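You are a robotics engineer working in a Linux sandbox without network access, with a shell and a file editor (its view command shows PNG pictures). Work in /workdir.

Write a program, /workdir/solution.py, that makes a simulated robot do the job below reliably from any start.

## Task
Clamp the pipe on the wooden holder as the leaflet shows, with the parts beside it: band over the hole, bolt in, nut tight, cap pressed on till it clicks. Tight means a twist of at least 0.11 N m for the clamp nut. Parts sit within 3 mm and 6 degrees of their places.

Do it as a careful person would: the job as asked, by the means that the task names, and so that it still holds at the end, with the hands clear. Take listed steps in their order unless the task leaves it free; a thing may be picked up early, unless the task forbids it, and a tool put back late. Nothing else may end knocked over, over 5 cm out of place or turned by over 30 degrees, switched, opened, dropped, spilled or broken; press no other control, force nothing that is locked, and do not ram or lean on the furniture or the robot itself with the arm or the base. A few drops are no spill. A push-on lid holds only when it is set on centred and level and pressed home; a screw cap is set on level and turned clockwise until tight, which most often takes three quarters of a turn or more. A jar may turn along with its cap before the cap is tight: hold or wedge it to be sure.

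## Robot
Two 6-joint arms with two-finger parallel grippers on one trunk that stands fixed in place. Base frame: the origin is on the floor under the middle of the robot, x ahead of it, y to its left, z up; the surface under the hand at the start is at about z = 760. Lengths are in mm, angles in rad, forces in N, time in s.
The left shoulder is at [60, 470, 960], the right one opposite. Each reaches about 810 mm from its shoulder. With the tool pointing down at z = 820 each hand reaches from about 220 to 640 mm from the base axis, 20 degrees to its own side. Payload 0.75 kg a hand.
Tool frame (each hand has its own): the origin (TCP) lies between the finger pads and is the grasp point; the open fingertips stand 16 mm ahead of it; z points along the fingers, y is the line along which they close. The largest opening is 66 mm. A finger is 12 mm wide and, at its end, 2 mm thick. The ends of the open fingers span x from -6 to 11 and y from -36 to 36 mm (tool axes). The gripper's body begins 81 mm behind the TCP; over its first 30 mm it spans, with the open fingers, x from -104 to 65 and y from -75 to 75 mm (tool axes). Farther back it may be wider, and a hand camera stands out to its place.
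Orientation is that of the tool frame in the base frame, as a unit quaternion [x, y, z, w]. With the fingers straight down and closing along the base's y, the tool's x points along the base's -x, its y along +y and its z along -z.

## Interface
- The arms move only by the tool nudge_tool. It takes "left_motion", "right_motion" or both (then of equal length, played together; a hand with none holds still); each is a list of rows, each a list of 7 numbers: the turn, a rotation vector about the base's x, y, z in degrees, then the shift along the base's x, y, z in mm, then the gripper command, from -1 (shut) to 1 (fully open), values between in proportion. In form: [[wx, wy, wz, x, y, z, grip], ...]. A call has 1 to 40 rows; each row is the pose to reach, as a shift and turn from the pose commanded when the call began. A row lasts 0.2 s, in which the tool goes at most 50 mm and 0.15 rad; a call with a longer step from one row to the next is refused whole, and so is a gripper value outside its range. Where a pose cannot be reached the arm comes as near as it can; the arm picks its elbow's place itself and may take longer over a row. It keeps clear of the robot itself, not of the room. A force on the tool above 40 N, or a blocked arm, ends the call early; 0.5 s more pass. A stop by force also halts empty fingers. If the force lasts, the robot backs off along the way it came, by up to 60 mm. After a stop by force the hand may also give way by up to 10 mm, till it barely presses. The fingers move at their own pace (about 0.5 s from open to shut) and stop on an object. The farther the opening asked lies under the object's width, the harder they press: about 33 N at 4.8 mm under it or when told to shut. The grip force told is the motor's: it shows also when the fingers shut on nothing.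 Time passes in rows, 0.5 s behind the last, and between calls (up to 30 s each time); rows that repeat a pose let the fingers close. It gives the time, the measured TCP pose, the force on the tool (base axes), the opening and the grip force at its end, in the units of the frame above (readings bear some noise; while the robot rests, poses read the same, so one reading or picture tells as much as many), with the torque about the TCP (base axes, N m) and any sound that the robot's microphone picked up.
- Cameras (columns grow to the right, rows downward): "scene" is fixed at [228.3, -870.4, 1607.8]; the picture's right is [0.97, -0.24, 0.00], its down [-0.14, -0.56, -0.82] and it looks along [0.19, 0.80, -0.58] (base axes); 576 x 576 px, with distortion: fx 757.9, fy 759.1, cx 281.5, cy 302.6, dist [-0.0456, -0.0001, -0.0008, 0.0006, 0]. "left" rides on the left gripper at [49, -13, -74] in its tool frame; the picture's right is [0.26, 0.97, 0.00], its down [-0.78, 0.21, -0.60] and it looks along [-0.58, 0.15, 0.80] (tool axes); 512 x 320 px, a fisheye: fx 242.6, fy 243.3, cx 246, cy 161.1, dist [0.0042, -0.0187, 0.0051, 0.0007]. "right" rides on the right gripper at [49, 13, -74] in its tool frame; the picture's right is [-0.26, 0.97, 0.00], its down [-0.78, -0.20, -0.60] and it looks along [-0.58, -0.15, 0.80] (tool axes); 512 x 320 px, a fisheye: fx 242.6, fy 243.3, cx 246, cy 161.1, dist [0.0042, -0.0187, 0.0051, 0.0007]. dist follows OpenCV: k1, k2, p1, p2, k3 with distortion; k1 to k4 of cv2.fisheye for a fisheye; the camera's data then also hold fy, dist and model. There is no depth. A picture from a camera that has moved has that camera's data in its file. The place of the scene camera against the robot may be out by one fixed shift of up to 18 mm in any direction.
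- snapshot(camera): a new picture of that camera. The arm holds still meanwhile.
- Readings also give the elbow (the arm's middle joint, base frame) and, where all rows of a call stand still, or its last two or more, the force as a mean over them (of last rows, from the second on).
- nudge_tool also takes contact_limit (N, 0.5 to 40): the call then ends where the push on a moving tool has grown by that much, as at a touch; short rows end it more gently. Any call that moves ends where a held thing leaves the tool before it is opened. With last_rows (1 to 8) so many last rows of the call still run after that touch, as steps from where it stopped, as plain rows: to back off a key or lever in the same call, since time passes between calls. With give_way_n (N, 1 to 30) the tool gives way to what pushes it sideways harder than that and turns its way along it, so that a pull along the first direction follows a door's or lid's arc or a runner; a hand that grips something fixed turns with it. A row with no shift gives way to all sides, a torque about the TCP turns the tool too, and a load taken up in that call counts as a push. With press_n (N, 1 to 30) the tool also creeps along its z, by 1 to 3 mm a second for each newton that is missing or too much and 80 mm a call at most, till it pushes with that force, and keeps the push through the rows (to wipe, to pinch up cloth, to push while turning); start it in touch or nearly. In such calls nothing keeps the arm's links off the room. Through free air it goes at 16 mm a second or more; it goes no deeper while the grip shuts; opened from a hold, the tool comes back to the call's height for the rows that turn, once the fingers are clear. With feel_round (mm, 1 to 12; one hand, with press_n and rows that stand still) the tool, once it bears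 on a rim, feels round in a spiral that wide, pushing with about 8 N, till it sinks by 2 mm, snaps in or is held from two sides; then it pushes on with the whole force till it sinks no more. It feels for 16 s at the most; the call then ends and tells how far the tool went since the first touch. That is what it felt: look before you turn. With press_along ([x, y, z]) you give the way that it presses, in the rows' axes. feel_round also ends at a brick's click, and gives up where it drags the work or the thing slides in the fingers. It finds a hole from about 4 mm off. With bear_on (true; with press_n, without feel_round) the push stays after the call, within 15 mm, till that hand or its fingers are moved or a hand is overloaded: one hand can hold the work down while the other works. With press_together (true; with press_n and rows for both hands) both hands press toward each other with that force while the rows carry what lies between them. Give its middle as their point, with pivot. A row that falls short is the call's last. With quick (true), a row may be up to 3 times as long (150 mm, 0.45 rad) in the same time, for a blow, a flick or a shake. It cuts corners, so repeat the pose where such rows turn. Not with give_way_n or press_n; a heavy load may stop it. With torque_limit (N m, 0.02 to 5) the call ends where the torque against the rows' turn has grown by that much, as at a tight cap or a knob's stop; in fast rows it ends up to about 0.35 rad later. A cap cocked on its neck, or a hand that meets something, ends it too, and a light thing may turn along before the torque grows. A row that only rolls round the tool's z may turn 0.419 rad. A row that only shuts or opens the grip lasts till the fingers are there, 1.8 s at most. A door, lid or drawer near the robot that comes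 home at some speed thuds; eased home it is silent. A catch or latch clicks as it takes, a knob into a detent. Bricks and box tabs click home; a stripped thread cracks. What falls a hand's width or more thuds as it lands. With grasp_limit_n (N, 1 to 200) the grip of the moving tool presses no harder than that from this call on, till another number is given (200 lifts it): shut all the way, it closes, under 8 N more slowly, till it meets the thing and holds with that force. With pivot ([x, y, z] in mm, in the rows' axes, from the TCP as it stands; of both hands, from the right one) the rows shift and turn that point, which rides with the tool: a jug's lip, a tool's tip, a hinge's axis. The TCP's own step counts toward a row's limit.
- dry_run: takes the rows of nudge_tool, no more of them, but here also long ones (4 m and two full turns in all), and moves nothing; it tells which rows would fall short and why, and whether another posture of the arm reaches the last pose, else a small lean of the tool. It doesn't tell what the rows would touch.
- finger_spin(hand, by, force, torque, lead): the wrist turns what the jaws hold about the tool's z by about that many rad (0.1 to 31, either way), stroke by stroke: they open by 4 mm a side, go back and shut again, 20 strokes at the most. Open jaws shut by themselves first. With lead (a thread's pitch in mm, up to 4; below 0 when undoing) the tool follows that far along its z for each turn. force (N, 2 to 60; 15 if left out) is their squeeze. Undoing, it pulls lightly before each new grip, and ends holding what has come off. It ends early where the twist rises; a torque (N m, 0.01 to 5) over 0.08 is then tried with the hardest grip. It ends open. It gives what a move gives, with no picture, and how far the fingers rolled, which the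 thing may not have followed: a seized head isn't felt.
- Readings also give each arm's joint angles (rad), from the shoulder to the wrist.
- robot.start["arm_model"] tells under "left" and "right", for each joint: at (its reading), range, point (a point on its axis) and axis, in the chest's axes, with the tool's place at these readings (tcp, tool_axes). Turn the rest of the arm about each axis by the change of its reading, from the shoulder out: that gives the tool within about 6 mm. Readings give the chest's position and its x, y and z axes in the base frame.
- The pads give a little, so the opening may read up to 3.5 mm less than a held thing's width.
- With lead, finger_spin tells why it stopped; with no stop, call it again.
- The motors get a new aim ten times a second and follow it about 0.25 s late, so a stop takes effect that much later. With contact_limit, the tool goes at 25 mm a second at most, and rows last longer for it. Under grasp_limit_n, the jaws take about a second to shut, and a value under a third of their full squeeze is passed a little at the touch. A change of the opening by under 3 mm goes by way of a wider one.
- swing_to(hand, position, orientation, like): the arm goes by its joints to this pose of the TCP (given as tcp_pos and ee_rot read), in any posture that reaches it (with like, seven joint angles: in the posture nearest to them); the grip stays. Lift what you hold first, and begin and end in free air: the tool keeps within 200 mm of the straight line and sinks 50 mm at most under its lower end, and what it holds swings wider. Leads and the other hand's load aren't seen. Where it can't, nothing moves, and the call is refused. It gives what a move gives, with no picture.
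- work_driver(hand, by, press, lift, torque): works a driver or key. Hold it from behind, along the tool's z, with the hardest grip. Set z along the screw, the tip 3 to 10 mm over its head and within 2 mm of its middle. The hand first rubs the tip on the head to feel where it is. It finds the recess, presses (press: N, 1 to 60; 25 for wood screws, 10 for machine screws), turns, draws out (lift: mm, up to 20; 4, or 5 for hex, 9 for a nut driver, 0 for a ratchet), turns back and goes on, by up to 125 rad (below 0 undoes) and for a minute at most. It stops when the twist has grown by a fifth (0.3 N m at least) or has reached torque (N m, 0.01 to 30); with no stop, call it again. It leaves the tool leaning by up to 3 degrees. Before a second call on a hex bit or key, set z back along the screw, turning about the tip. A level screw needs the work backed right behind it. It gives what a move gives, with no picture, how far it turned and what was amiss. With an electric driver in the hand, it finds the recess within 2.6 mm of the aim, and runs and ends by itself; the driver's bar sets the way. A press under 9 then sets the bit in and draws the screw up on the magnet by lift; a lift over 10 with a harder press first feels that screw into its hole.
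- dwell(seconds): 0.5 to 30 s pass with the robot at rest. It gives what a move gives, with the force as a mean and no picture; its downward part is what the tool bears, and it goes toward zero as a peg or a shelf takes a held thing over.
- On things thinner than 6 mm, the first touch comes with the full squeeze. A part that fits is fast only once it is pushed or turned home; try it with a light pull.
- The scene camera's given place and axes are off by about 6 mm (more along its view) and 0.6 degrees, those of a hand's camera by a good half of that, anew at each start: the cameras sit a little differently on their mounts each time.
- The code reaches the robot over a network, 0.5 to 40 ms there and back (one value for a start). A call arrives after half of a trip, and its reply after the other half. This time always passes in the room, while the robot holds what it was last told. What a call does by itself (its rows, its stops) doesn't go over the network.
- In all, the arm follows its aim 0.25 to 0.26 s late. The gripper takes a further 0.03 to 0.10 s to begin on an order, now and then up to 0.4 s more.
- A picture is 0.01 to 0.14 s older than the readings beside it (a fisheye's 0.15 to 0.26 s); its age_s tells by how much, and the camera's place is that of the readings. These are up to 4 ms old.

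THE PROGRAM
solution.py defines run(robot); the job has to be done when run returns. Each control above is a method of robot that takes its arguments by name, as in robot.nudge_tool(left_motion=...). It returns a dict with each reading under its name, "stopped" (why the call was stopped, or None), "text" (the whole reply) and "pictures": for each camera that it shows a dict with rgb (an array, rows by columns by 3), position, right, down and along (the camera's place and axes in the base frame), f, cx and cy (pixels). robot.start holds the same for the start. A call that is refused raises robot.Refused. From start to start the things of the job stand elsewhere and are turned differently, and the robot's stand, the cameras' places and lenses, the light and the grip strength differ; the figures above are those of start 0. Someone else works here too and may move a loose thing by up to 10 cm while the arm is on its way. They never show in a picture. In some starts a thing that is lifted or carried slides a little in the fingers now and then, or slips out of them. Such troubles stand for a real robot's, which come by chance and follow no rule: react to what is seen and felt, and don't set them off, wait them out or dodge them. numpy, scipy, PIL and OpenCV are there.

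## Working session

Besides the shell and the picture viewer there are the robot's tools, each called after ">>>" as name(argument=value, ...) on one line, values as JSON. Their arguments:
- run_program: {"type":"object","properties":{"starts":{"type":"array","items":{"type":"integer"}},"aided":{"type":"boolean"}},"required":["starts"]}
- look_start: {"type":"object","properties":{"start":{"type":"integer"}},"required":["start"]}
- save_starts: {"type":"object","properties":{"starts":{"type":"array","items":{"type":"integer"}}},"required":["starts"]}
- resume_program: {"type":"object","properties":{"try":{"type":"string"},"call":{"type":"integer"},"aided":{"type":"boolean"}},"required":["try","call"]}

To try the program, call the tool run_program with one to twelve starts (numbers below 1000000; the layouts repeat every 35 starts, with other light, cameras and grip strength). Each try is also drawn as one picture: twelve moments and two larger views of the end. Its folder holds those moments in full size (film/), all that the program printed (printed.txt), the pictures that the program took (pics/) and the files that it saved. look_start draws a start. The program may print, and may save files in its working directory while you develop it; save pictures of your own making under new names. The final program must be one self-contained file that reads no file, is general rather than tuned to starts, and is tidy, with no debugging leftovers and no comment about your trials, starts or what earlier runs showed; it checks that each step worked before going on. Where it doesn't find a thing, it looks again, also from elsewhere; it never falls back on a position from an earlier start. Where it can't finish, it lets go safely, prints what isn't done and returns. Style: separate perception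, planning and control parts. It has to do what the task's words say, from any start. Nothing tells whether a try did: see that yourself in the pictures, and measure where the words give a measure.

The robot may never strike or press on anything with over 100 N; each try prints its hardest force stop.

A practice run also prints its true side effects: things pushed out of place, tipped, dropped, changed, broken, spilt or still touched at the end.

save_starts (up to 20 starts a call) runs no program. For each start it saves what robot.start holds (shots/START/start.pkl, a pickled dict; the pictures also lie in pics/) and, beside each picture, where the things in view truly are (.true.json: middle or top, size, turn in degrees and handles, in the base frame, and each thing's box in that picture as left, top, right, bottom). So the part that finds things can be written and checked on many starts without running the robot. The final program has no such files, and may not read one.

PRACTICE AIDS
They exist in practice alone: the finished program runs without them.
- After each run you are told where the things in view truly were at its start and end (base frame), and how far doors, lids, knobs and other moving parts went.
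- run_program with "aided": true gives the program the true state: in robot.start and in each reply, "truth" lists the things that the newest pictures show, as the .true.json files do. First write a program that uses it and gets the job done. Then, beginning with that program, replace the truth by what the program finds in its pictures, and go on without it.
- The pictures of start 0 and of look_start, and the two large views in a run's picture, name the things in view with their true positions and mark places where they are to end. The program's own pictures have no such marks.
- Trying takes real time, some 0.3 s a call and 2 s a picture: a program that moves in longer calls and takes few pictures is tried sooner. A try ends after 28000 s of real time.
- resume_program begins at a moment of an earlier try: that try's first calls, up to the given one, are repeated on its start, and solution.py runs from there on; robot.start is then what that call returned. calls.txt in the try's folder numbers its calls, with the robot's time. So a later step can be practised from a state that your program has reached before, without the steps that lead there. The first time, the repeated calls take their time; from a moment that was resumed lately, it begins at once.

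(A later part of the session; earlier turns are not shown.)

```bash
cd /workdir && cat src/f_eyes.py src/g_search.py src/h_plan.py
```

```text
# ======================================================================================
# Perception: looking at things with the hands' cameras
# ======================================================================================


class Eyes:
    """Takes pictures and brings what they show into the belief."""

    def __init__(self, robot, belief, arms):
        self.robot, self.belief, self.arms = robot, belief, arms
        self.necks = 0.0   # the votes of all pictures on the turn of the standing bolt's neck

    def picture(self, side, data=None):
        """A picture of a hand's camera; open fingers in it show how the camera is mounted."""
        data = data or self.robot.snapshot(camera=side)['pictures'][side]
        picture, camera, gap = Picture(data), side + ' camera', self.arms[side].gap
        picture.side, picture.camera = side, camera
        if gap > 20 and not self.arms[side].holding:
            fit = locate(picture, finger_edges(gap), self.belief.at(side, camera),
                         self.belief.doubt(side, camera) + spread(0.3, 0.1), tries=600, keep=1)
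            if fit.support > 0.5:
                self.belief.learn(camera, side, fit.at, 0.3 * fit.info, 0.3 * fit.pull)
        picture._maps.clear()
        mask_fingers(picture, self.belief.at(camera, side), gap)
        picture.joints = self.belief.joints[side]
        return picture

    def in_the_way(self, picture, name):
        """(pose, solids) of all that may hide a thing, in the camera's frame."""
        belief, hand = self.belief, other_side(picture.side)
        return [(belief.at(other, picture.camera), solids) for other, solids in
                [*SHAPES.items(), (hand, hand_solids(self.arms[hand].gap))]
                if other != name and other in belief.known]

    def fit(self, picture, name):
        at = self.belief.at(name, picture.camera)
        return locate(picture, SHAPES[name], at, 1.5 * self.belief.doubt(name, picture.camera) + FIT_ERROR,
                      [(inverse(at) @ place, solids) for place, solids in self.in_the_way(picture, name)],
                      tries=1000, keep=2)

    def see(self, picture, name, least=0.25):
        """Looks for a thing where it is believed to be; tells whether it was there."""
        fit = self.fit(picture, name)
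        seen = fit.support > least and fit.count >= 20
        if seen:
            self.belief.learn(picture.camera, name, fit.at, fit.info, fit.pull)
            if name == 'bolt' and self.belief.parents[name] == 'holder':
                self.read_neck(picture)
        return seen

    def read_neck(self, picture):
        at = self.belief.at('bolt', 'holder')
        if at[2, 2] > 0.9:
            self.necks += neck_scores(picture, self.belief.at('holder', picture.camera) @ pose(at[:3, 3]))
            self.belief.reframe('bolt', spin(Z, wrap(NECK_TURNS[self.necks.argmax()] - yaw_of(at), np.pi / 2)))

    def look(self, side, *names, least=0.25):
        """Takes a picture and tells which of the things it shows where they should be."""
        picture = self.picture(side)
        return [name for name in names if self.see(picture, name, least)]

    def discover(self, picture, name, guesses, cov, least):
        """The pose of a large thing near one of many guesses, or None; all in the base frame."""
        camera = self.belief.at(picture.camera)
        guesses = [at for at in inverse(camera) @ guesses
                   if picture.shows(picture.project(apply(at, BULK[name][:, :3]))).mean() > 0.2]
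        fits = best_fits(picture, SHAPES[name], guesses, cov, self.in_the_way(picture, name), 3)
        return camera @ fits[0].at if fits and fits[0].support > least and fits[0].count > 45 else None

    def stand(self, picture, name, at, cov):
        """Takes in a thing that was newly found standing at a pose."""
        self.belief.put(name, None, at, cov)
        self.see(picture, name)

    def find_holder(self, picture):
        guesses = [pose((x, y, TABLE_Z)) for x in range(420, 601, 60) for y in range(-60, 321, 60)]
        at = self.discover(picture, 'holder', guesses, spread((22, 22, 6), (2, 2, 5)), 0.36)
        if at is not None:
            self.stand(picture, 'holder', upright(at), spread((100, 100, 0.3), (0.01, 0.01, 10)))

    def find_leaflet(self, picture):
        guesses = [self.belief.at('holder') @ pose((x, y, 0)) @ spin(Z, yaw * DEG)
                   for x in (130, 180) for y in range(-80, 161, 60) for yaw in (-16, 0, 16)]
        at = self.discover(picture, 'leaflet', guesses, spread((16, 20, 3), (1, 1, 5)), 0.38)
        if at is not None:
            self.stand(picture, 'leaflet', upright(at), spread((15, 15, 0.3), (0.1, 0.1, 3)))

    def on_table(self, name, at, shift, degrees):
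        """A part rests on the table at about this pose."""
        self.belief.put(name, 'holder', self.belief.at(None, 'holder') @ at, sliding(at, shift, degrees))
        if name == 'bolt':
            self.necks = 0.0

    def find_flats(self, picture):
        """Finds how the nut is turned, whatever was thought of that before."""
        at = self.belief.at('nut', picture.camera)
        cov = 1.5 * self.belief.doubt('nut', picture.camera)
        cov[5], cov[:, 5] = 0, 0
        guesses = [at @ spin(Z, angle * DEG) for angle in (-30, -15, 0, 15)]
        fit = best_fits(picture, NUT, guesses, cov + spread(0.3, (0, 0, 6)),
                        self.in_the_way(picture, 'nut'), 4)[0]
        self.belief.reframe('nut', spin(Z, yaw_of(inverse(at) @ fit.at)))
        self.belief.loosen('nut', spread(0, (0, 0, 4)))

    def band_on_pipe(self, y, roll, doubt_y, doubt_roll):
        """The band hangs on the pipe, along which it slides and round which it rolls."""
        self.belief.put('band', 'holder', pose((0, y, BAND_Z)) @ spin(Y, roll * DEG),
                        spread((0.15, doubt_y, 0.15), (0.2, doubt_roll, 0.3)))

    def bolt_in_slot(self, x, turn_of_bolt):
        """The bolt stands on the block, with its neck in the band's slot."""
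        at = pose((x, 0, BLOCK_Z + 1 - BAND_Z)) @ turn_of_bolt
        self.belief.put('bolt', 'band', at, carried(inverse(turn_of_bolt), spread((1, 0.3, 0.3), (0.7, 1, 1))))

    def nut_on_bolt(self, height, yaw):
        """The nut is on the bolt's thread, at this height and turn against the holder."""
        bolt = self.belief.at('bolt', 'holder')
        at = pose((height - bolt[2, 3]) * Z) @ spin(Z, yaw - yaw_of(bolt))
        self.belief.put('nut', 'bolt', at, spread((0.3, 0.3, 0.7), (0.5, 0.5, 4)))

    def find_band_on_pipe(self, picture):
        guesses = [self.belief.at('holder') @ pose((0, y, BAND_Z)) @ spin(Y, roll * DEG)
                   for y in range(-84, 33, 12) for roll in (DROOP, -32)]
        at = self.discover(picture, 'band', guesses, spread((1, 5, 1), (0.7, 4, 0.7)), 0.29)
        if at is None:
            return False
        at = self.belief.at(None, 'holder') @ at
        self.band_on_pipe(at[1, 3], roll_of(at), 2, 2)
        return self.see(picture, 'band')


def upright(at):
    return pose((*at[:2, 3], TABLE_Z), turn(Z * yaw_of(at)))


def roll_of(band):
    """By how many degrees the band's lugs are raised."""
    return np.arctan2(band[0, 2], band[2, 2]) / DEG


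NECK_TURNS = np.arange(-45, 45, 2.0) * DEG


def neck_scores(picture, at):
    """How well each turn of the square neck suits the outline seen on the bolt's head."""
    eye = inverse(at)[:3, 3]
    step = 1.2 * np.linalg.norm(eye) / picture.focal[0]
    shifts = np.array([(x, y, 5) for x in np.linspace(-0.6, 0.6, 5) for y in np.linspace(-0.6, 0.6, 5)])
    scores = []
    for angle in NECK_TURNS:
        faces = circle(0, 0, 0, 1, 4)[:4] @ turn(Z * angle).T
        faces = faces[faces @ unit(eye) > -0.1]
        normals = np.repeat(faces, 9, 0)
        along = np.tile(np.linspace(-4.3, 4.3, 9), len(faces))[:, None]
        points = shifts[:, None] + 4.8 * normals + along * np.cross(Z, normals)
        outer, inner = (picture.sample(picture.features, picture.project(apply(at, points + s * normals)))
                        for s in (step, -step))
        change = np.maximum(0.3 * np.linalg.norm(outer - inner, axis=-1) + (outer - inner)[..., 1], 0)
        scores.append(((change / (change + 0.08)).mean(1) - 0.1 * (shifts[:, :2] ** 2).sum(1)).max())
    return np.array(scores)

# ======================================================================================
# Perception: searching the table
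# ======================================================================================

PALE_TOPS = {'band': (13, 26), 'cap': (16, 26), 'socket': (9.5, 64), 'bolt': (10, 5),
             'nut': (7.7, 8)}   # the radius and height of what stands out from the wood


class Survey:
    """Pictures of the table, laid onto one grid in which pale things stand out from the wood."""

    CELL = 2.0

    def __init__(self, belief, middle, reach):
        self.belief, self.pictures = belief, []
        self.corner = np.subtract(middle[:2], reach)
        count = np.int32(np.multiply(reach, (2, 2)) / self.CELL)
        self.cells = self.corner + self.CELL * np.moveaxis(np.indices(count), 0, -1)

    def add(self, *pictures):
        """Adds pictures, and places all of them by what is now known of the arms."""
        self.pictures += pictures
        for picture in self.pictures:
            picture.at = self.belief.tool_at(picture.side, picture.joints) \
                @ self.belief.at(picture.camera, picture.side)

    def open_places(self):
        """Points of the table where a loose part may lie."""
        points = self.cells[6::12, 6::12].reshape(-1, 2)
        points = np.c_[points, np.full(len(points), TABLE_Z + 10)]
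        x, y, _ = apply(self.belief.at(None, 'holder'), points).T
        taken = (x > -62) & (x < 60) & (y > -110) & (y < 150)
        if 'leaflet' in self.belief.known:
            x, y, _ = apply(self.belief.at(None, 'leaflet'), points).T
            taken |= (x > -85) & (y > -150)
        return points[~taken]

    def views_of(self, points):
        return sum((self.shown(picture, points, 340)[0] for picture in self.pictures), np.zeros(len(points)))

    @staticmethod
    def shown(picture, points, within=400):
        """Which of these points the picture shows near and steep enough, and at which pixels."""
        local = apply(inverse(picture.at), points)
        pixels, far = picture.project(local), np.linalg.norm(local, axis=-1)
        steep = picture.at[2, 3] - points[..., 2] > 0.5 * far
        return picture.shows(pixels) & (far < within) & steep, pixels

    def layer(self, picture, height):
        """The picture's greyness on the grid at a height, and where it is shown."""
        points = np.dstack([self.cells, np.full(self.cells.shape[:2], TABLE_Z + height)])
        shown, pixels = self.shown(picture, points)
        return picture.sample(picture.grey, pixels), shown

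    def standing_out(self, name):
        """How much each cell looks like the part's middle, over all pictures."""
        radius, height = np.divide(PALE_TOPS[name], (self.CELL, 1))
        size = 2 * int(0.8 * radius) + 1
        disc = cv2.getStructuringElement(cv2.MORPH_ELLIPSE, (size, size))
        ring = np.round(circle(0, 0, 0, 1.25 * radius + 2)[:8, :2]).astype(int)
        total, views = 0.0, 0.7
        for picture in self.pictures:
            grey, shown = self.layer(picture, height)
            shown = cv2.erode(np.uint8(shown), disc)
            soft = cv2.blur(grey, (3, 3))
            around = np.sort([np.roll(soft, step, (0, 1)) for step in ring], 0)
            inside = np.minimum(cv2.filter2D(grey, -1, disc / disc.sum()), 0.09)
            gain = inside - around[3 if name == 'band' else 5]
            gain = cv2.dilate(np.maximum(gain, 0), np.ones((3, 3), np.uint8))
            total, views = total + shown * gain / (gain + 0.06), views + shown
        return cv2.GaussianBlur(total / views, (0, 0), 1.0)

    def candidates(self, name, shunned, count):
        """The likeliest places of a part, away from other things and from shunned places."""
        belief, score = self.belief, self.standing_out(name)
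        taken = [np.c_[apply(belief.at(other), bulk[:, :3])[:, :2], bulk[:, 3]]
                 for other, bulk in BULK.items() if other != name and other in belief.known]
        places = []
        for x, y, radius in np.vstack(taken + [(*p, 8) for p in shunned]):
            self._blank(score, (x, y), radius)
        while len(places) < count and score.max() > max(0.15, 0.55 * places[0][0] if places else 0):
            cell = np.unravel_index(score.argmax(), score.shape)
            places.append((score[cell], self.cells[cell]))
            self._blank(score, self.cells[cell], 2.2 * PALE_TOPS[name][0])
        return places

    def _blank(self, score, place, radius):
        row, col = np.round((place - self.corner) / self.CELL)
        cv2.circle(score, (int(col), int(row)), int(radius / self.CELL), 0, -1)

    def find(self, name, shunned=(), ways=slice(None), count=3):
        """(worth, pose) of the place and pose that suit the pictures best."""
        belief, best = self.belief, (0.0, None)
        things = [(belief.at(other), SHAPES[other]) for other in SHAPES
                  if other != name and other in belief.known]
        for score, place in self.candidates(name, shunned, count):
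            top = np.r_[place, TABLE_Z + PALE_TOPS[name][1]]
            rim = np.vstack([top, circle(*top, 35 if name == 'band' else 16)])
            pictures = sorted((p for p in self.pictures if self.shown(p, top)[0]),
                              key=lambda p: np.linalg.norm(p.at[:3, 3] - top)
                              / self.shown(p, rim)[0].mean() ** 2)[:3]
            if not pictures:
                continue
            first, fits = pictures[0], []
            back = inverse(first.at)
            for way in range(len(RESTS[name]))[ways]:
                guesses = resting_poses(name, *place, slice(way, way + 1))
                cov = sliding(guesses[0], 14 if name == 'band' else 3.5, 13)
                fits += best_fits(first, SHAPES[name], back @ guesses, cov,
                                  [(back @ at, solids) for at, solids in things])[:len(guesses)]
            for fit in fits:
                at = first.at @ fit.at
                others = [(inverse(at) @ there, solids) for there, solids in things]
                seen = [fit] + [locate(p, SHAPES[name], inverse(p.at) @ at, sliding(at, 2.5, 5), others,
                                       tries=500, keep=1) for p in pictures[1:]]
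                support = (sum(f.support * f.count for f in seen) + 0.2 * 30) \
                    / (sum(f.count for f in seen) + 30)
                best = max(best, (support + 0.4 * score, at), key=lambda b: b[0])
        return best

    def bare(self, points):
        """How far places are from anything that is not seen to be bare wood."""
        wood, views = 0.0, 0.01
        for picture in self.pictures:
            grey, shown = self.layer(picture, 0)
            if shown.any():
                wood = wood + shown * (grey < np.percentile(grey[shown], 30) + 0.1)
                views = views + shown
        clear = cv2.medianBlur(np.uint8(wood / views > 0.45), 7)
        room = cv2.distanceTransform(np.pad(clear, 1), cv2.DIST_L2, 3)[1:-1, 1:-1] * self.CELL
        cells = np.clip(np.round((points - self.corner) / self.CELL), 0, np.subtract(room.shape, 1))
        return room[tuple(cells.astype(int).T)]

# ======================================================================================
# Planning: what is in the way, routes, and places to look from
# ======================================================================================

def balls(radius, *spans):
    """Balls (x, y, z, radius) on a grid; each span is a value or (first, last, count)."""
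    grid = np.meshgrid(*(np.linspace(*s) if np.ndim(s) else s for s in spans))
    return np.c_[np.reshape(grid, (3, -1)).T, np.full(grid[0].size, radius)]


BULK = {
    'holder': np.vstack([balls(14, 0, (-66, 150, 16), PIPE_Z),
                         balls(9, (-52, -29, 3), (-20, 20, 4), BLOCK_Z - 9),
                         balls(9, (-54, 27, 6), (-102, 142, 16), 9),
                         balls(11, (-20, 20, 3), (78, 128, 2), 28)]),
    'leaflet': np.vstack([balls(22, x, (-134, 134, 10), z) for x, z in (
        (-52, 8), (-37, 33), (-23, 58), (-8, 83), (6, 108), (21, 134), (38, 168), (-10, 8), (25, 8),
        (58, 8), (50, 60), (45, 115))]),
    'band': np.vstack([balls(16, 0, (-26, 26, 5), 0), balls(8, (-41, -20, 3), (-8, 8, 3), 0)]),
    'bolt': np.vstack([balls(10, 0, 0, 1), balls(5.5, 0, 0, (12, 25, 3))]),
    'nut': balls(8.3, 0, 0, 1.5),
    'cap': balls(17.5, 0, 0, (4, 12, 2)),
    'socket': balls(10.5, 0, 0, (5, 56, 6)),
}
HAND_BULK = np.vstack([balls(32, 0, (-30, 30, 2), -10), balls(58, (-60, 25, 3), 0, -105),
                       balls(52, 0, (-40, 40, 2), -85), balls(58, 0, 0, -160)])


def hand_boxes(side, gap):
    """The hand as boxes in the tool frame: their middles and half sizes."""
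    g, c = gap / 2, -13 if side == 'left' else 13
    spans = [((-32, 32), (-75, 75), (-115, -78)), ((-104, -30), (-32, 32), (-140, -81)),
             ((30, 66), (c - 19, c + 19), (-115, -66)), ((-38, 38), (-38, 38), (-235, -110))]
    for x, (inner, outer), z in (
            ((-4, 10), (0, 6), (7, TIP_Z)), ((-7.5, 12), (0, 11), (-3, 7)), ((-14, 16), (0, 18), (-20, -3)),
            ((-21, 21), (2, 26), (-38, -20)), ((-26, 21), (4, 16), (-54, -38)),
            ((-11, 25), (16, 37), (-54, -38)), ((-28, 26), (5, 44), (-80, -54))):
        spans += [(x, (g + inner, g + outer), z), (x, (-g - outer, -g - inner), z)]
    spans = np.array(spans, float)
    return spans.mean(2), (spans[..., 1] - spans[..., 0]) / 2


def easy_bearing(side, target):
    """The direction, in degrees, in which an arm looks at a point with least strain."""
    return 0.7 * np.arctan2(*(target - SHOULDERS[side])[1::-1]) / DEG


class Planner:
    """Answers where an arm can go, from the belief."""

    def __init__(self, belief, arms):
        self.belief, self.arms = belief, arms
        self.booked = {side: [] for side in SIDES}   # postures that an arm is about to take

    def obstacles(self, side, ignore=()):
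        belief, other = self.belief, other_side(side)
        found = [np.c_[apply(belief.at(name), bulk[:, :3]), bulk[:, 3]]
                 for name, bulk in BULK.items()
                 if name in belief.known and name not in ignore and belief.parents[name] != side]
        for q in [] if 'arm' in ignore else [belief.joints[other], *self.booked[other]]:
            tool, places, _ = chain(other, q)
            limbs = np.vstack([along_line(a, b, 50)[0] for a, b in zip(places[1:3], places[2:4])])
            found += [np.c_[apply(tool, HAND_BULK[:, :3]), HAND_BULK[:, 3]],
                      np.c_[limbs, np.full(len(limbs), 65)]]
        return np.vstack(found)

    def height(self, side, tools, gap):
        """How far the hand is over the table; the fingertips are allowed close to it."""
        middles, halves = hand_boxes(side, gap)
        up = tools[..., 2, :3]
        heights = tools[..., 2, 3:] + up @ middles.T - np.abs(up) @ halves.T - TABLE_Z
        return np.where(middles[:, 2] < -20, heights, 3.5 * heights + 9).min(-1)

    def room(self, side, tools, gap=None, ignore=()):
        """The least distance of the hand from the table and all things, for each pose."""
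        tools, gap = np.reshape(tools, (-1, 4, 4)), self.arms[side].gap if gap is None else gap
        middles, halves = hand_boxes(side, gap)
        least = self.height(side, tools, gap)
        things = self.obstacles(side, ignore)
        for i, tool in enumerate(tools):
            local = (things[:, :3] - tool[:3, 3]) @ tool[:3, :3]
            near = np.abs(local + (20, 0, 105)).max(1) < 190 + things[:, 3]
            if near.any():
                outside = np.maximum(np.abs(local[near, None] - middles) - halves, 0)
                least[i] = min(least[i], (np.sqrt((outside ** 2).sum(2)).min(1) - things[near, 3]).min())
        return least

    def load_room(self, side, tools):
        """The same for what the hand holds."""
        name = self.arms[side].holding
        if not name:
            return np.full(len(tools), np.inf)
        bulk, things = BULK[name], self.obstacles(side)
        local = apply(self.belief.at(name, side), bulk[:, :3])
        least = []
        for tool in tools:
            points = apply(tool, local)
            apart = np.linalg.norm(points[:, None] - things[:, :3], axis=2) - things[:, 3]
            least.append((np.minimum(apart.min(1), points[:, 2] - TABLE_Z) - bulk[:, 3]).min())
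        return np.array(least)

    def _sweep(self, side, a, b):
        way = np.linalg.norm(forward(side, a)[:3, 3] - forward(side, b)[:3, 3])
        n = int(max(way / 28, np.abs(b - a).sum() / 0.14, np.linalg.norm(b[:3] - a[:3]) / 0.06)) + 1
        return list(np.linspace(a, b, n + 1)[1:])

    def route(self, side, goal, margin=22.0):
        """Joint readings that lead to a pose, over the things where the direct way is tight."""
        belief, start = self.belief, self.belief.joints[side]
        end = belief.joints_for(side, goal)
        ends = [belief.at(side), goal]
        best = (-np.inf, None)
        for height, back in ((None, 0), (0, 0), (880, 0), (930, 0), (930, 60), (990, 60), (990, 140)):
            stops = [start, end]
            if height is not None:
                over = [pose((-back, 0, max(35, height - t[2, 3]))) @ t for t in ends]
                stops[1:1] = np.clip(belief.joints_for(side, over), JOINT_LOW, JOINT_HIGH)
            path = sum((self._sweep(side, a, b) for a, b in zip(stops, stops[1:])), [])
            tools = np.array(ends + [belief.tool_at(side, q) for q in path])
            room = np.minimum(self.room(side, tools), self.load_room(side, tools))
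            wanted = np.min([np.full(len(tools), margin)] + [
                room[i] - 2 + 0.2 * np.linalg.norm(tools[:, :3, 3] - tools[i, :3, 3], axis=1)
                for i in (0, 1)], 0)
            tips = (tools @ (0, 0, TIP_Z, 1))[:, :3]
            floor = np.min([np.full(len(tools), TABLE_Z + 85)] + [
                tips[i, 2] - 12 + 0.6 * np.linalg.norm(tips[:, :2] - tips[i, :2], axis=1) for i in (0, 1)], 0)
            spare = min((room - wanted).min(), 0.3 * (tips[:, 2] - floor).min())
            if spare >= 0:
                return path
            best = max(best, (spare, path), key=lambda option: option[0])
        return best[1]

    def view(self, side, target, distance, bearing, dip, stiffness=1.0, over=30.0):
        """A pose from which the camera sees a point, as near the wanted way as can be."""
        belief, rng = self.belief, np.random.default_rng(1)
        off = rng.standard_normal((500, 4)) * rng.uniform(0.1, 1, (500, 1)) * (45, 20, 18, 0.6)
        off[:, 3] = np.abs(off[:, 3])
        dips = np.clip(dip + off[:, 1], 10, 88)
        rot = Rotation.from_euler('ZYX', np.c_[bearing + off[:, 0], dips, off[:, 2]], True).as_matrix()
        cameras = np.tile(np.eye(4), (len(off), 1, 1))
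        cameras[:, :3, :3] = rot @ np.array([Y, Z, X]).T
        cameras[:, :3, 3] = target - rot[..., 0] * distance * (1 + off[:, 3:])
        tools = cameras @ belief.at(side, side + ' camera')
        cost = ((off / (40 / stiffness, 20 / stiffness, 25, 0.25)) ** 2).sum(1)
        q = belief.joints_for(side, tools)
        cost[(joint_room(q) < 0.02) | (np.abs(q[:, 3]) > 1.7) | (tools[:, 2, 3] < TABLE_Z + over)] = np.inf
        other = other_side(side)
        in_way = hand_solids(self.arms[other].gap)
        for i in np.argsort(cost)[:np.isfinite(cost).sum()]:
            spot, eye = apply(belief.at(None, other), [target, cameras[i, :3, 3]])
            if self.room(side, tools[i])[0] > 25 \
                    and not any(solid.hides(spot[None], eye, 0)[0] for solid in in_way):
                return tools[i]
        return None
```

```bash
cd /workdir && cat src/i_grasp.py src/k_control.py
```

```text
# ======================================================================================
# Planning: how each part is held, and which arm does the work
# ======================================================================================

BOLT_X = SLOT_END - 5.2            # the bolt's axis when it is home in the slots
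BOLT_Z = BLOCK_Z + 1               # where its head stands on the block
NUT_SEAT = PIPE_Z + LUG_TOP
CAP_DEPTH = 18.6                   # how far the cap goes over the pipe
DETOUR = 3.0                       # what setting a part down on the way is held to cost


class Grasp:
    """The tool's pose in a part's frame, given by the point of the pads that meets a spot."""

    def __init__(self, spot, rot, pad, width, cost, works=True):
        self.at, self.cost, self.works = pose(spot - rot @ pad, rot), cost, works
        self.width, self.opening = width, width + 14


def band_grasps():
    for end, lean, roll, flip in itertools.product((-1, 1), (0, 12, 24, 34), (-11, -3, 6), (-1, 1)):
        rot = turn(-Y * roll * DEG) @ turn(-X * end * lean * DEG) @ turn(Z * flip * np.pi / 2) @ DOWN
        yield Grasp(Y * end * 23, rot, (1.5, 0, 10.5), 31.5,
                    ((lean - 20) / 25) ** 2 + ((roll + 8) / 16) ** 2 + 0.5 * (flip != end))
    for lean in (20, 32, 42):
        yield Grasp(X * -23, turn(-Y * lean * DEG) @ DOWN, (2, 0, 11), 29.2, 6, works=False)


def bolt_grasps():
    for yaw, lean in itertools.product((0, 22, 45, 68), (0, 7, 14, 21)):
        rot = turn(Z * yaw * DEG) @ turn(-Y * lean * DEG) @ DOWN
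        yield Grasp(Z * (22 + lean / 12), rot, (2.5, 0, TIP_Z), 8.7, (lean / 9) ** 2 + 0.3 * (yaw > 0))
    for lean in (50, 60):
        yield Grasp(Z * 18, turn(-Y * lean * DEG) @ DOWN, (2.5, 0, TIP_Z - 3), 8.7, 5, works=False)


def nut_grasps():
    for lean in (0, 4, 8, 12, 22, 32):
        yield Grasp(Z * 5, turn(-Y * lean * DEG) @ DOWN, (0.3 + lean / 12, 0, TIP_Z - 3.2), 14.0,
                    (lean / 5) ** 2 if lean < 20 else 4, works=lean < 20)
    for askew, lean in itertools.product((-20, 20), (0, 12)):
        yield Grasp(Z * 5, turn(Z * askew * DEG) @ turn(-Y * lean * DEG) @ DOWN,
                    (1.5 + lean / 12, 0, TIP_Z - 3.2), 15.0, 5, works=False)


def cap_grasps():
    for lean in (-140, -105, -90, -70, -50, -40, -30, -22, 0, 22, 30, 38, 50, 70, 90, 105):
        yield Grasp(Z * (17 if abs(lean) < 60 else 15), turn(Y * lean * DEG) @ DOWN, (1.5, 0, 8), 33.0,
                    min(((abs(lean) - 25) / 20) ** 2, 2.5), works=abs(lean) < 120)


def turns(count):
    return np.array([spin(Z, 2 * np.pi * k / count) for k in range(count)])


GRASPS = {'band': list(band_grasps()), 'bolt': list(bolt_grasps()), 'nut': list(nut_grasps()),
          'cap': list(cap_grasps())}
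ALIKE = {'band': turns(1), 'bolt': turns(4), 'nut': turns(6), 'cap': turns(24)}
ALIKE_AT_WORK = dict(ALIKE, nut=turns(24))
NOSE = 13   # by how many degrees a mouth is tipped down to be hooked over the pipe's end
MOUTHS = {'band': pose(38 * Y), 'cap': spin(X, -np.pi / 2)}   # each with its y out of the part


def on_pipe(name, depth, rise=0.0, nose=0.0):
    """A part with its mouth so far over the pipe's end, raised, and tipped down."""
    return pose((0, PIPE_END + depth, PIPE_Z + rise)) @ spin(X, -nose * DEG) @ inverse(MOUTHS[name])


WORK = {   # where each part goes on the holder, from the start of its way to its place
    'band': [on_pipe('band', -12, 2, NOSE), pose((0, -60, PIPE_Z)), ON_PIPE],
    'bolt': [pose(p) for p in ((-64, -40, 45), (-45, -40, 41), (-40, 28, 42), (BOLT_X, 0, BOLT_Z))],
    'nut': [pose((BOLT_X, 0, z)) for z in (BOLT_Z + BOLT_H + 8, NUT_SEAT)],
    'cap': [on_pipe('cap', -12, 2, NOSE), on_pipe('cap', CAP_DEPTH)],
}


class Chooser:
    """Chooses arms, grasps, and places on the table where a part can be taken anew."""

    def __init__(self, belief, planner):
        self.belief, self.planner = belief, planner
        self.bare = None   # tells how far places are from anything but bare table

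    def strain(self, side, tools):
        """How awkward poses are for an arm: stretched, twisted, or out of reach."""
        q = solve(side, tools)
        cost = (np.maximum(0, 1.0 - q[..., 2]) / 0.3) ** 2 + (q[..., 3] / 1.2) ** 2 \
            + ((q[..., 5] - 0.5 * q[..., 0]) / 2.2) ** 2 + (np.maximum(0, 0.5 - q[..., 4]) / 0.2) ** 2
        beyond = np.maximum(0, -joint_room(q))
        return np.where(beyond > 0.08, np.inf, cost + 150 * beyond)

    def best_turn(self, side, name, grasp, places, alike, ignore):
        """The (cost, turn) of the part that suits the arm best at all of these places."""
        tools = np.asarray(places)[None] @ alike[:, None] @ grasp.at
        costs = self.strain(side, tools).max(1)
        costs[self.planner.height(side, tools, grasp.opening).min(1) < 1.5] = np.inf
        best = (np.inf, None)
        for i in np.argsort(costs):
            if costs[i] >= best[0]:
                break
            room = self.planner.room(side, tools[i], grasp.opening, (name, 'arm', *ignore)).min()
            if room > -2.5:
                crowding = (max(0, 14 - room) / 7) ** 2 + 3 * max(0, 2 - room)
                best = min(best, (costs[i] + crowding, alike[i]), key=lambda b: b[0])
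        return best

    def at_work(self, side, name, grasp):
        if not grasp.works:
            return np.inf, None
        ignore = ('band', 'bolt', 'holder') if name in ('bolt', 'nut') else ()
        return self.best_turn(side, name, grasp, self.belief.at('holder') @ WORK[name],
                              ALIKE_AT_WORK[name], ignore)

    def at_rest(self, side, name, grasp, at):
        return self.best_turn(side, name, grasp, [at, pose(30 * Z) @ at], ALIKE[name], ())

    def free_spots(self, name):
        """Places on bare table with room all round, and what their crowding costs."""
        holder = self.belief.at('holder')[:3, 3]
        spots = holder + [(x, y, 0) for x in range(-180, 121, 30) for y in range(-360, 151, 30)]
        things = self.planner.obstacles('left', (name, 'arm'))
        things = things[things[:, 2] < TABLE_Z + 70]
        size = np.linalg.norm(BULK[name][:, :2], axis=1).max() + 8
        room = (np.linalg.norm(spots[:, None, :2] - things[:, :2], axis=2) - things[:, 3]).min(1) - size
        free = (room > 20) & (self.bare(spots[:, :2]) > size)
        return spots[free, :2], (np.maximum(0, 60 - room[free]) / 25) ** 2

    def rough_costs(self, side, name, grasp, spots):
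        """The strain of a hold for each resting pose on each spot, whatever may be near."""
        tools = np.array(resting_poses(name, 0, 0))[:, None] @ ALIKE[name] @ grasp.at
        costs = np.full((len(tools), len(spots)), np.inf)
        for way, alike in np.argwhere(self.planner.height(side, tools, grasp.opening) > 1.5):
            placed = np.tile(tools[way, alike], (len(spots), 1, 1))
            placed[:, :2, 3] += spots
            costs[way] = np.minimum(costs[way], self.strain(side, placed))
        return costs.T.ravel()

    def as_held(self, side, name, width):
        at = self.belief.at(side, name)
        return Grasp(at[:3, 3], at[:3, :3], np.zeros(3), width, 0)

    def free_place(self, side, name, width):
        """A pose on bare table at which a hand can set down the part that it holds, or None."""
        grasp, (spots, crowding) = self.as_held(side, name, width), self.free_spots(name)
        poses = [at for spot in spots for at in resting_poses(name, *spot)]
        if not poses:
            return None
        unusual = [4 * (way > 0) for way, (_, count) in enumerate(RESTS[name]) for _ in range(count)]
        costs = self.rough_costs(side, name, grasp, spots) + np.add.outer(crowding, unusual).ravel()
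        for i in np.argsort(costs)[:40]:
            cost, alike = self.at_rest(side, name, grasp, poses[i])
            if np.isfinite(cost):
                return poses[i] @ alike
        return None

    def plan(self, name, direct=False):
        """(side, grasp, turn, stop); stop is a pose to set the part down at first, or None."""
        holds = [(side, name, grasp) for side in SIDES for grasp in GRASPS[name]]
        takes = [self.at_rest(*hold, self.belief.at(name)) for hold in holds]
        own = np.array([hold[2].cost for hold in holds])
        first = np.array([cost for cost, _ in takes]) + 0.3 * own
        last = np.array([self.at_work(*hold)[0] for hold in holds]) + 0.7 * own
        best, stop = (first + last).argmin(), None
        total = first[best] + last[best]
        if not direct and not total < first.min() + last.min() + DETOUR:
            total, best, stop = self.detour(holds, first, last, own)
        if np.isfinite(total):
            return holds[best][0], holds[best][2], takes[best][1], stop

    def detour(self, holds, first, last, own):
        """The cheapest chain of holds with up to two stops; its links are checked as needed."""
        name = holds[0][1]
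        spots, crowding = self.free_spots(name)
        poses = [at for spot in spots for at in resting_poses(name, *spot)]
        if not poses:
            return (first + last).min(), (first + last).argmin(), None
        costs = np.array([self.rough_costs(*hold, spots) for hold in holds])
        extra, checked = DETOUR + np.repeat(crowding, len(poses) // len(spots)), {}
        for _ in range(200):
            to_go, chains = last, [[] for _ in holds]
            for _ in range(2):
                taking = costs + (to_go + 0.3 * own)[:, None]
                taker = taking.argmin(0)
                laying = 0.6 * costs + taking.min(0) + extra
                chains = [[(hold, at), (taker[at], at)] + chains[taker[at]]
                          if laying[hold, at] < to_go[hold] else chains[hold]
                          for hold, at in enumerate(laying.argmin(1))]
                to_go = np.minimum(to_go, laying.min(1))
            best = (first + to_go).argmin()
            unchecked = [link for link in chains[best] if link not in checked]
            if not unchecked:
                links = chains[best][:1]
                return first[best] + to_go[best], best, next((poses[k[1]] @ checked[k] for k in links), None)
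            for hold, at in unchecked:
                costs[hold, at], checked[hold, at] = self.at_rest(*holds[hold], poses[at])
        return (first + last).min(), (first + last).argmin(), None

# ======================================================================================
# Control: one arm
# ======================================================================================

PLAY = np.array([5.0, 11, 7.5, 2.2, 1.0, 5.0]) * 1e-3   # an aim leads by this before its joint moves
SCATTER = np.array([1.2, 1.7, 2.5, 0, 0, 0]) * 1e-3      # how surely a big joint stops where it should
STIFFNESS = np.array([40, 200, 240, 60, 80, 15]) * 1e3   # N mm a radian
OPEN_GAP = 66.0
ROLL = np.eye(6)[5]


class Trouble(Exception):
    """A step did not work."""


def sag(q):
    """How far gravity pulls the joints from their aims."""
    return np.array([0, 0.012 * np.sin(q[1] + 0.2) + 0.010 * np.sin(q[1] + q[2]), 0.009, 0, 0, 0])


def dragged(q, aims):
    """Where friction leaves the joints after a list of aims, and how far each has gone in all."""
    gone = np.zeros(6)
    for aim in aims:
        before, q = q, np.clip(q, aim + sag(q) - PLAY, aim + sag(q) + PLAY)
        gone += np.abs(q - before)
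    return q, gone


class Arm:
    """Moves one arm; poses are true poses of the tool in the base frame.

    The joints are springs with friction. lead tells how far each spring is wound; it is learned
    anew in free air and only reckoned on while the hand touches something.
    """

    def __init__(self, robot, belief, side):
        self.robot, self.belief, self.side = robot, belief, side
        self.lead, self.holding, self.partner = np.zeros(6), None, None
        self.reply, self.heard = robot.start, ''
        self.grip = float(np.clip(2 * self.gap / OPEN_GAP - 1, -1, 1))
        picture = Picture(robot.start['pictures'][side])
        belief.add_arm(side, self._read(), inverse(forward(side, self._read())) @ picture.told)
        self.target = self.q
        self.heading = DOWN   # the orientation that the arm was last told

    @property
    def q(self):
        return self.belief.joints[self.side]

    @property
    def aim(self):
        return self.q + self.lead - sag(self.q)

    @property
    def tool(self):
        return self.belief.at(self.side)

    @property
    def gap(self):
        return self.reply[self.side + '_finger_gap']

    @property
    def force(self):
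        """The force on the tool."""
        return np.array(self.reply[self.side + '_contact_force'])

    @property
    def twist(self):
        """The torque with which the wrist turns clockwise, in N m."""
        return -self.tool[:3, 2] @ self.reply[self.side + '_moment']

    def _read(self):
        """The joint angles, refined by the finer reading of the tool's place."""
        q = joints_of(self.side, self.reply)
        tool, _, motion = chain(self.side, q)
        rate = motion[:3] - skew(tool[:3, 3]) @ motion[3:]
        miss = self.reply[self.side + '_tcp_pos'] - tool[:3, 3]
        return q + rate.T @ np.linalg.solve(rate @ rate.T + 200 ** 2 * np.eye(3), miss)

    def _notice(self, reply):
        self.reply, before = reply, self.q
        self.belief.moved(self.side, self._read())
        self.lead = self.lead - (self.q - before)

    def _play(self, aims, touching=False, **options):
        """Plays joint aims as rows; tells whether they all ran."""
        steps = [self.aim]
        for aim in aims:
            way = twist_of(inverse(forward(self.side, steps[-1])) @ forward(self.side, aim))
            n = int(max(np.linalg.norm(way[:3]) / 42, np.linalg.norm(way[3:]) / 0.14)) + 1
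            steps += list(np.linspace(steps[-1], aim, n + 1)[1:])
        before, self.heard = self.q, ''
        for first in range(0, len(steps) - 1, 40):
            start, *tools = (forward(self.side, aim) for aim in steps[first:first + 41])
            askew = self.heading @ start[:3, :3].T
            turns = [askew @ rotvec_of(t[:3, :3] @ start[:3, :3].T) for t in tools]
            rows = [np.r_[w / DEG, t[:3, 3] - start[:3, 3], self.grip].tolist() for w, t in zip(turns, tools)]
            reply = self.robot.nudge_tool(**{self.side + '_motion': rows}, **options)
            self.heading = turn(turns[-1]) @ self.heading
            self._notice(reply)
            self.partner._notice(reply)
            self.heard += str(reply.get('heard') or '')
            if reply['stopped']:
                break
        self.lead = aims[-1] + sag(self.q) - self.q
        if reply['stopped']:
            self.lead, self.target = np.zeros(6), self.q
            self.heading = forward(self.side, self.aim)[:3, :3]
        elif not touching:
            expected, gone = dragged(before, steps)
            way = self.q - before
            self.lead = np.select([gone > np.abs(expected - before) + 0.005, np.abs(way) > 0.0022],
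                                  [aims[-1] + sag(expected) - expected, np.sign(way) * PLAY],
                                  np.clip(self.lead, -PLAY, PLAY))
        if self.holding and (self.gap < 3 or 'left the tool' in (reply['stopped'] or '')):
            raise Trouble(f'the {self.holding} slipped out of the fingers')
        return not reply['stopped']

    def follow(self, path, rest=0, touching=False, **options):
        """Goes through joint readings, leading each joint by the play of its friction."""
        last, lead, aims = self.target if touching else self.q, np.clip(self.lead, -PLAY, PLAY), []
        for q in path:
            lead = lead + (np.sign(q - last) * PLAY - lead) * np.minimum(0.9, np.abs(q - last) / 0.002)
            lead = np.where(q == last, 0.6 * lead, lead)
            last = self.target = q
            aims.append(q + lead - sag(q))
        return self._play(aims + aims[-1:] * rest, touching, **options)

    def line(self, goals, pace=20.0, touching=False, **options):
        """Goes straight to a pose, or through several, by pace mm a row."""
        tools = [self.belief.tool_at(self.side, self.target) if touching else self.tool]
        for goal in np.reshape(goals, (-1, 4, 4)):
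            start = tools[-1]
            way = twist_of(inverse(start) @ goal)
            n = int(max(np.linalg.norm(way[:3]), 120 * np.linalg.norm(way[3:])) / pace) + 1
            tools += [slerp(start, goal, (k + 1) / n) for k in range(n)]
        path = self.belief.joints_for(self.side, tools[1:])
        path[:, 5] = np.unwrap(np.r_[self.q[5], path[:, 5]])[1:].clip(-3.1, 3.1)
        return self.follow(path, touching=touching, **options)

    def _rate(self, spot):
        """How a point that rides with the tool moves with the joints, and how the tool turns."""
        motion = chain(self.side, self.q + self.belief.values[self.side + ' arm'])[2]
        return motion[:3] - skew(spot) @ motion[3:], motion[3:]

    def _errors(self, goal, point):
        """A point's miss of its goal, with turns counted at 30 mm, and its rate by the joints."""
        spot = apply(self.tool, point)
        shifts, turning = self._rate(spot)
        return np.r_[apply(goal, point) - spot, 30 * rotvec_of(goal[:3, :3] @ self.tool[:3, :3].T)], \
            np.vstack([shifts, 30 * turning])

    def miss(self, goal, point=(0, 0, TIP_Z)):
        return np.linalg.norm(self._errors(goal, point)[0])

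    def settle(self, goal, within=1.0, point=(0, 0, TIP_Z), tries=8):
        """Corrects what friction leaves over, sparing the big joints where the wrist will do."""
        for attempt in range(tries):
            miss, rate = self._errors(goal, point)
            if np.linalg.norm(miss) < within * (1 + 0.15 * attempt):
                return True
            options = []
            for used in itertools.product((0, 1), (0, 1), (0, 1), [1], [1], [1]):
                moves = rate * used
                step = np.linalg.solve(moves.T @ moves + 12 ** 2 * np.eye(6), moves.T @ miss) * used
                left = np.sum((miss - rate @ step) ** 2) + np.sum((moves * SCATTER) ** 2)
                options.append((left, step))
            step = min(options, key=lambda option: option[0])[1]
            step[2] = max(step[2], min(0, STRAIGHTEST - self.q[2]))
            n = int(np.abs(step).sum() / 0.06) + 1
            self.follow(np.linspace(self.q, self.q + step, n + 1)[1:])
        return self.miss(goal, point) < 2 * within

    def roll(self, angle, **options):
        """Turns the last joint alone; tells whether it went all the way."""
        self.target = self.target + angle * ROLL
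        steps = np.linspace(0, angle, int(abs(angle) / 0.135) + 2)[1:]
        return self._play(self.aim + np.outer(steps, ROLL), touching=True, **options)

    def push(self, force, spot, rows=6):
        """Winds the joints so that the hand presses with this force where it bears on something."""
        torque = self._rate(spot)[0].T @ force
        lead = torque / STIFFNESS + np.clip(torque / STIFFNESS, -PLAY, PLAY)
        self.target = self.q
        return self._play(np.linspace(self.aim, self.q + lead - sag(self.q), rows + 1)[1:], touching=True)

    def relax(self):
        """Unwinds the joints, so that the hand stays where it is when it lets go."""
        return self.push(np.zeros(3), self.tool[:3, 3], 2)

    def set_gap(self, gap, rows=2, **options):
        self.grip = float(np.clip(2 * gap / OPEN_GAP - 1, -1, 1))
        self._play([self.aim] * rows, touching=True, **options)
        return self.gap
```

```bash
cd /workdir && cat src/m_handling.py src/m_scout.py src/m_spanner.py
```

```text
# ======================================================================================
# Control: moving, taking and setting down
# ======================================================================================

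SURE = 0.36   # the support that a part lying in plain view has at the least


class Hands:
    """Both arms with their cameras, and what they do with any part."""

    def __init__(self, robot):
        self.robot, self.belief = robot, Belief()
        self.arms = {side: Arm(robot, self.belief, side) for side in SIDES}
        for side in SIDES:
            self.arms[side].partner = self.arms[other_side(side)]
        self.eyes = Eyes(robot, self.belief, self.arms)
        self.planner = Planner(self.belief, self.arms)
        self.chooser = Chooser(self.belief, self.planner)

    def go(self, side, goal):
        if not self.arms[side].follow(self.planner.route(side, goal), rest=2):
            raise Trouble(f'the {side} arm was stopped on its way')

    def park(self, side):
        home = pose((290, 340 if side == 'left' else -330, 1040), DOWN)
        if self.arms[side].miss(home) > 40:
            self.go(side, home)

    def make_way(self, side, tools):
        """Books these poses for an arm, and parks the other one if it is near them."""
        other = other_side(side)
        self.planner.booked = {side: list(self.belief.joints_for(side, tools)), other: []}
        if self.planner.room(other, self.arms[other].tool, ignore=BULK)[0] < 30:
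            self.park(other)

    def view(self, side, point, distance, **way):
        """Brings a camera to where it sees a point; tells whether there is such a place."""
        if self.arms[side].gap < OPEN_GAP - 8:
            self.arms[side].set_gap(OPEN_GAP, 1)
        goal = self.planner.view(side, point, distance, **way)
        if goal is not None:
            self.go(side, goal)
        return goal is not None

    def pick(self, side, name, grasp):
        """Closes a hand on a part; tells whether the part was still there."""
        arm, belief = self.arms[side], self.belief

        def goal(back=0.0):
            return pose(0.5 * back * Z) @ belief.at(name) @ grasp.at @ pose(-0.5 * back * Z)

        self.make_way(side, [goal(70), goal()])
        arm.set_gap(grasp.opening + 12, 1)
        self.go(side, goal(70))
        for back in (28, 8):
            if not self.eyes.look(side, name, least=0.8 * SURE):
                self.back_off(side)
                return False
            arm.line(goal(back), 12)
            arm.settle(goal(back), 0.3 + back / 10)
        arm.set_gap(grasp.opening, 1)
        self.eyes.look(side, name)
        arm.line(goal(2.5), 4)
        arm.settle(goal(1.5), 0.7, tries=4)
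        arm.line(goal(), 4, touching=True)
        if abs(arm.set_gap(0, 3) + 0.5 - grasp.width) > 3:
            arm.set_gap(grasp.opening)
            self.back_off(side)
            return False
        arm.holding = name
        belief.hang(name, side)
        belief.loosen(name, spread(1.0, 2.0))
        return True

    def lift(self, side):
        arm = self.arms[side]
        arm.line(pose(35 * Z) @ arm.tool, 9, rest=2)
        self.check_hold(side)

    def check_hold(self, side):
        """Sees how the part sits in the fingers, in which it may have slid or swung."""
        name, picture = self.arms[side].holding, self.eyes.picture(side)
        self.belief.loosen(name, spread(0.5, 1.5))
        if not self.eyes.see(picture, name):
            self.belief.loosen(name, spread(1.5, 5))

    def let_go(self, side, opening):
        arm, name = self.arms[side], self.arms[side].holding
        arm.relax()
        arm.holding = None
        self.belief.hang(name, 'holder')
        arm.set_gap(opening)
        self.belief.loosen(name, spread(0.8, 2.0))

    def back_off(self, side, way=45.0):
        arm = self.arms[side]
        arm.line(pose(0.5 * way * Z) @ arm.tool @ pose(-0.5 * way * Z), 8, rest=1)

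    def held_at(self, side, at):
        """The tool's pose that brings the held part to a pose."""
        return at @ self.belief.at(side, self.arms[side].holding)

    def put_down(self, side, at):
        arm, name = self.arms[side], self.arms[side].holding
        self.make_way(side, [self.held_at(side, at)])
        self.go(side, self.held_at(side, pose(25 * Z) @ at))
        self.check_hold(side)
        arm.line(self.held_at(side, pose(8 * Z) @ at), 6)
        arm.settle(self.held_at(side, pose(6 * Z) @ at), 1.5)
        for _ in range(3):
            above = self.belief.at(name)[2, 3] - at[2, 3]
            if above < 0.3:
                break
            arm.line(pose(-(above + 2.5) * Z) @ arm.tool, 2, touching=True)
        self.let_go(side, arm.gap + 14)
        self.eyes.on_table(name, pose(np.r_[self.belief.at(name)[:2, 3], at[2, 3]], at[:3, :3]), 2, 3)
        self.back_off(side)

    def lay_aside(self, side):
        """Sets down what a hand holds wherever there is room."""
        name = self.arms[side].holding
        at = self.chooser.free_place(side, name, self.arms[side].gap)
        if at is None:
            raise Trouble(f'there is no place to set the {name} down')
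        self.put_down(side, at)

# ======================================================================================
# Control: moving the cameras to find things
# ======================================================================================


class Scout:
    """Finds the things of the job, and finds them again when they are gone."""

    def __init__(self, hands):
        self.hands, self.belief, self.eyes = hands, hands.belief, hands.eyes
        self.shunned = {name: [] for name in LOOSE}   # places that proved wrong

    def on_holder(self, *point):
        return apply(self.belief.at('holder'), point)

    def picture_of(self, point, distance, sides=None, slant=0.0, **way):
        """A picture of a point from the nearer arm, the other one being out of the way."""
        hands = self.hands
        for side in sides or sorted(SIDES, key=lambda s: np.linalg.norm(SHOULDERS[s] - point)):
            hands.planner.booked = {s: [] for s in SIDES}
            hands.park(other_side(side))
            if hands.view(side, point, distance, bearing=easy_bearing(side, point) + slant, **way):
                return self.eyes.picture(side)
        return None

    def find_holder(self):
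        pictures = [self.eyes.picture(side, self.hands.robot.start['pictures'][side]) for side in SIDES]
        further = (self.picture_of(np.array([x, y, TABLE_Z]), 330, slant=slant, dip=50, over=170)
                   for x, slant in ((500, 0), (540, 25), (460, -25)) for y in (120, -20, 260))
        for picture in filter(None, itertools.chain(pictures, further)):
            self.eyes.find_holder(picture)
            if 'holder' in self.belief.known:
                self.eyes.find_leaflet(picture)
                if self.confirm_holder():
                    return
        raise Trouble('the holder was not found')

    def confirm_holder(self):
        """Looks at the holder from several sides, which also tells the errors of both arms."""
        belief, seen = self.belief, 0
        for side, slants in (('left', (20, -30)), ('right', (25, -15))):
            for slant, dip in zip(slants, (50, 38)):
                picture = self.picture_of(self.on_holder(-20, -20, 40), 210, [side], slant, dip=dip, over=90)
                seen += bool(picture and self.eyes.see(picture, 'holder', 0.3))
                if picture and 'leaflet' in belief.known:
                    self.eyes.see(picture, 'leaflet', 0.38)
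                elif picture:
                    self.eyes.find_leaflet(picture)
        if seen < 2:
            belief.drop('holder')
            belief.drop('leaflet')
        return seen >= 2

    def find_leaflet(self):
        for y, slant in ((60, 0), (0, -15), (120, 15)):
            if 'leaflet' not in self.belief.known:
                picture = self.picture_of(self.on_holder(130, y, 70), 370, None, slant, dip=28, over=150)
                if picture:
                    self.eyes.find_leaflet(picture)

    def sweep(self, survey, views):
        """Takes pictures until each open place of a survey is in so many of them."""
        points = survey.open_places()
        for _ in range(4 * views):
            lack = np.maximum(views - survey.views_of(points), 0)
            if (lack > 0).mean() < 0.06 and lack.max(initial=0) < views:
                return
            near = np.linalg.norm(points[:, None] - points, axis=2) < 130
            weights = near[(near @ lack ** 2).argmax()] * lack
            target = weights @ points / weights.sum()
            slant = (0, 30, -30)[len(survey.pictures) % 3]
            picture = self.picture_of(target, 215, None, slant, dip=62, over=100)
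            if picture:
                self.eyes.see(picture, 'holder', 0.33)
                survey.add(picture)
            else:
                points = points[np.linalg.norm(points - target, axis=1) > 60]

    def search(self, names, near=None, ways=slice(None)):
        """Finds parts on the table: round a place first, then all over, with ever more views."""
        for name in names:
            self.belief.drop(name)
        regions = [(self.on_holder(-30, -95, 0), (190, 290), ((2, 0.52), (3, 0.47), (5, 0.42)))]
        if near is not None:
            regions.insert(0, (near, (140, 140), ((2, 0.52), (3, 0.5))))
        for middle, reach, rounds in regions:
            survey = Survey(self.belief, middle, reach)
            for views, least in rounds:
                self.sweep(survey, views)
                for name in [name for name in names if name not in self.belief.known]:
                    worth, at = survey.find(name, self.shunned[name], ways)
                    if worth > least:
                        self.eyes.on_table(name, at, 4, 8)
                if self.belief.known.issuperset(names):
                    return survey
        for name in names:
            self.shunned[name] = []
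        return survey

    def inspect(self, name):
        """Looks closely at a part from several sides; tells whether it is where it was thought."""
        belief, eyes = self.belief, self.eyes
        for slant in {'bolt': (0, 40, -40), 'nut': (0, 30)}.get(name, (0,)):
            picture = self.picture_of(belief.at(name)[:3, 3] + 6 * Z, 145, None, slant, dip=50, over=45)
            if picture is None:
                continue
            if name == 'nut':
                eyes.find_flats(picture)
            if not eyes.see(picture, name, SURE):
                return False
        return True

    def locate(self, name):
        """Makes sure of a loose part's place, searching for it if need be."""
        belief = self.belief
        for _ in range(5):
            if name in belief.known and self.inspect(name):
                return
            near = belief.at(name)[:3, 3] if name in belief.slots else None
            if name in belief.known:
                self.shunned[name].append(near[:2])
            self.search([name], near)
            if name not in belief.known:
                break
        raise Trouble(f'the {name} was not found')

# ======================================================================================
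# Control: running the nut down with the fingers
# ======================================================================================

PITCH = 1.59
FLAT = np.pi / 3
THREAD_START = BOLT_Z + BOLT_H - 1.2   # the nut's height when it has just caught the thread
TIGHT = 0.19                           # N m beyond the wrist's own friction
WRIST_FRICTION = 0.08


class Spanner:
    """Turns the nut stroke by stroke with the last joint alone.

    The hand stays over the bolt's place with its fingertips just over the lug, so that every
    stroke also brings the band, which still slides freely, to its place.
    """

    def __init__(self, work):
        self.work, self.arm, self.belief = work, work.arm, work.belief
        self.lean = next((lean for lean in range(0, 14, 2)
                          if solve(work.side, self.stance(lean=lean))[2] > 0.6), 14)
        self.stroke = FLAT * (5 if self.lean < 3 else 3 if self.lean < 7 else 2)

    def stance(self, over=0.0, like=DOWN, lean=None):
        """The tool's pose for turning the nut, rolled like a given orientation."""
        spot = apply(self.belief.at('holder'), (BOLT_X - 0.7, 0, NUT_SEAT + 5.2 + over))
        across = unit(np.cross(Z, spot - SHOULDERS[self.arm.side]))
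        rot = turn(-across * (self.lean if lean is None else lean) * DEG) @ DOWN
        return pose(spot, rot) @ spin(Z, yaw_of(rot.T @ like)) @ pose((2.2 - TIP_Z) * Z)

    def book(self):
        """Keeps the other arm away from all that the hand sweeps."""
        self.work.hands.make_way(self.arm.side, self.stance(5) @ turns(8))

    @property
    def height(self):
        return self.belief.at('nut', 'holder')[2, 3]

    def take_hold(self):
        """Turns the open hand back, by whole flats, and closes it on the nut."""
        arm = self.arm
        arm.roll(-FLAT * np.round((arm.q[5] + self.stroke / 2) / FLAT - 0.3))
        goal = self.stance(like=arm.tool[:3, :3])
        if arm.miss(goal) > 4:
            arm.line(pose(1.5 * Z) @ goal, 2)
        arm.settle(goal, 1.2, tries=6)
        if not 11 < arm.set_gap(0, 6, grasp_limit_n=20) < 19:
            raise Trouble('the fingers did not find the nut')

    def release(self, turned):
        belief, eyes = self.belief, self.work.eyes
        height = max(NUT_SEAT, self.height - PITCH * turned / (2 * np.pi))
        self.arm.set_gap(25, grasp_limit_n=200)
        hand = belief.at(self.arm.side, 'holder')
        tip = apply(hand, (TIP_Z - 2) * Z)
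        eyes.band_on_pipe(tip[1], 0, 2, 1)
        eyes.bolt_in_slot(min(BOLT_X, tip[0]), np.eye(4))
        eyes.nut_on_bolt(height, yaw_of(hand @ pose(rot=DOWN)))
        self.work.look('band')

    def tighten(self):
        arm = self.arm
        for _ in range(int(18 * np.pi / self.stroke) + 4):
            self.take_hold()
            before = arm.q[5]
            free = arm.roll(min(self.stroke, 2.9 - before), torque_limit=0.1)
            tight = not free and arm.gap > 11 and self.height < NUT_SEAT + 3.5 and self.wrench()
            self.release(arm.q[5] - before)
            if tight:
                return
        raise Trouble('the nut did not get tight')

    def wrench(self):
        """Turns on by small steps with the hardest grip; tells whether the twist was reached."""
        arm = self.arm
        arm.set_gap(0, 3, grasp_limit_n=200)
        for _ in range(30):
            if arm.q[5] > 3.0:
                break
            arm.roll(2 * DEG)
            if arm.twist > TIGHT + WRIST_FRICTION:
                return True
        return False
```

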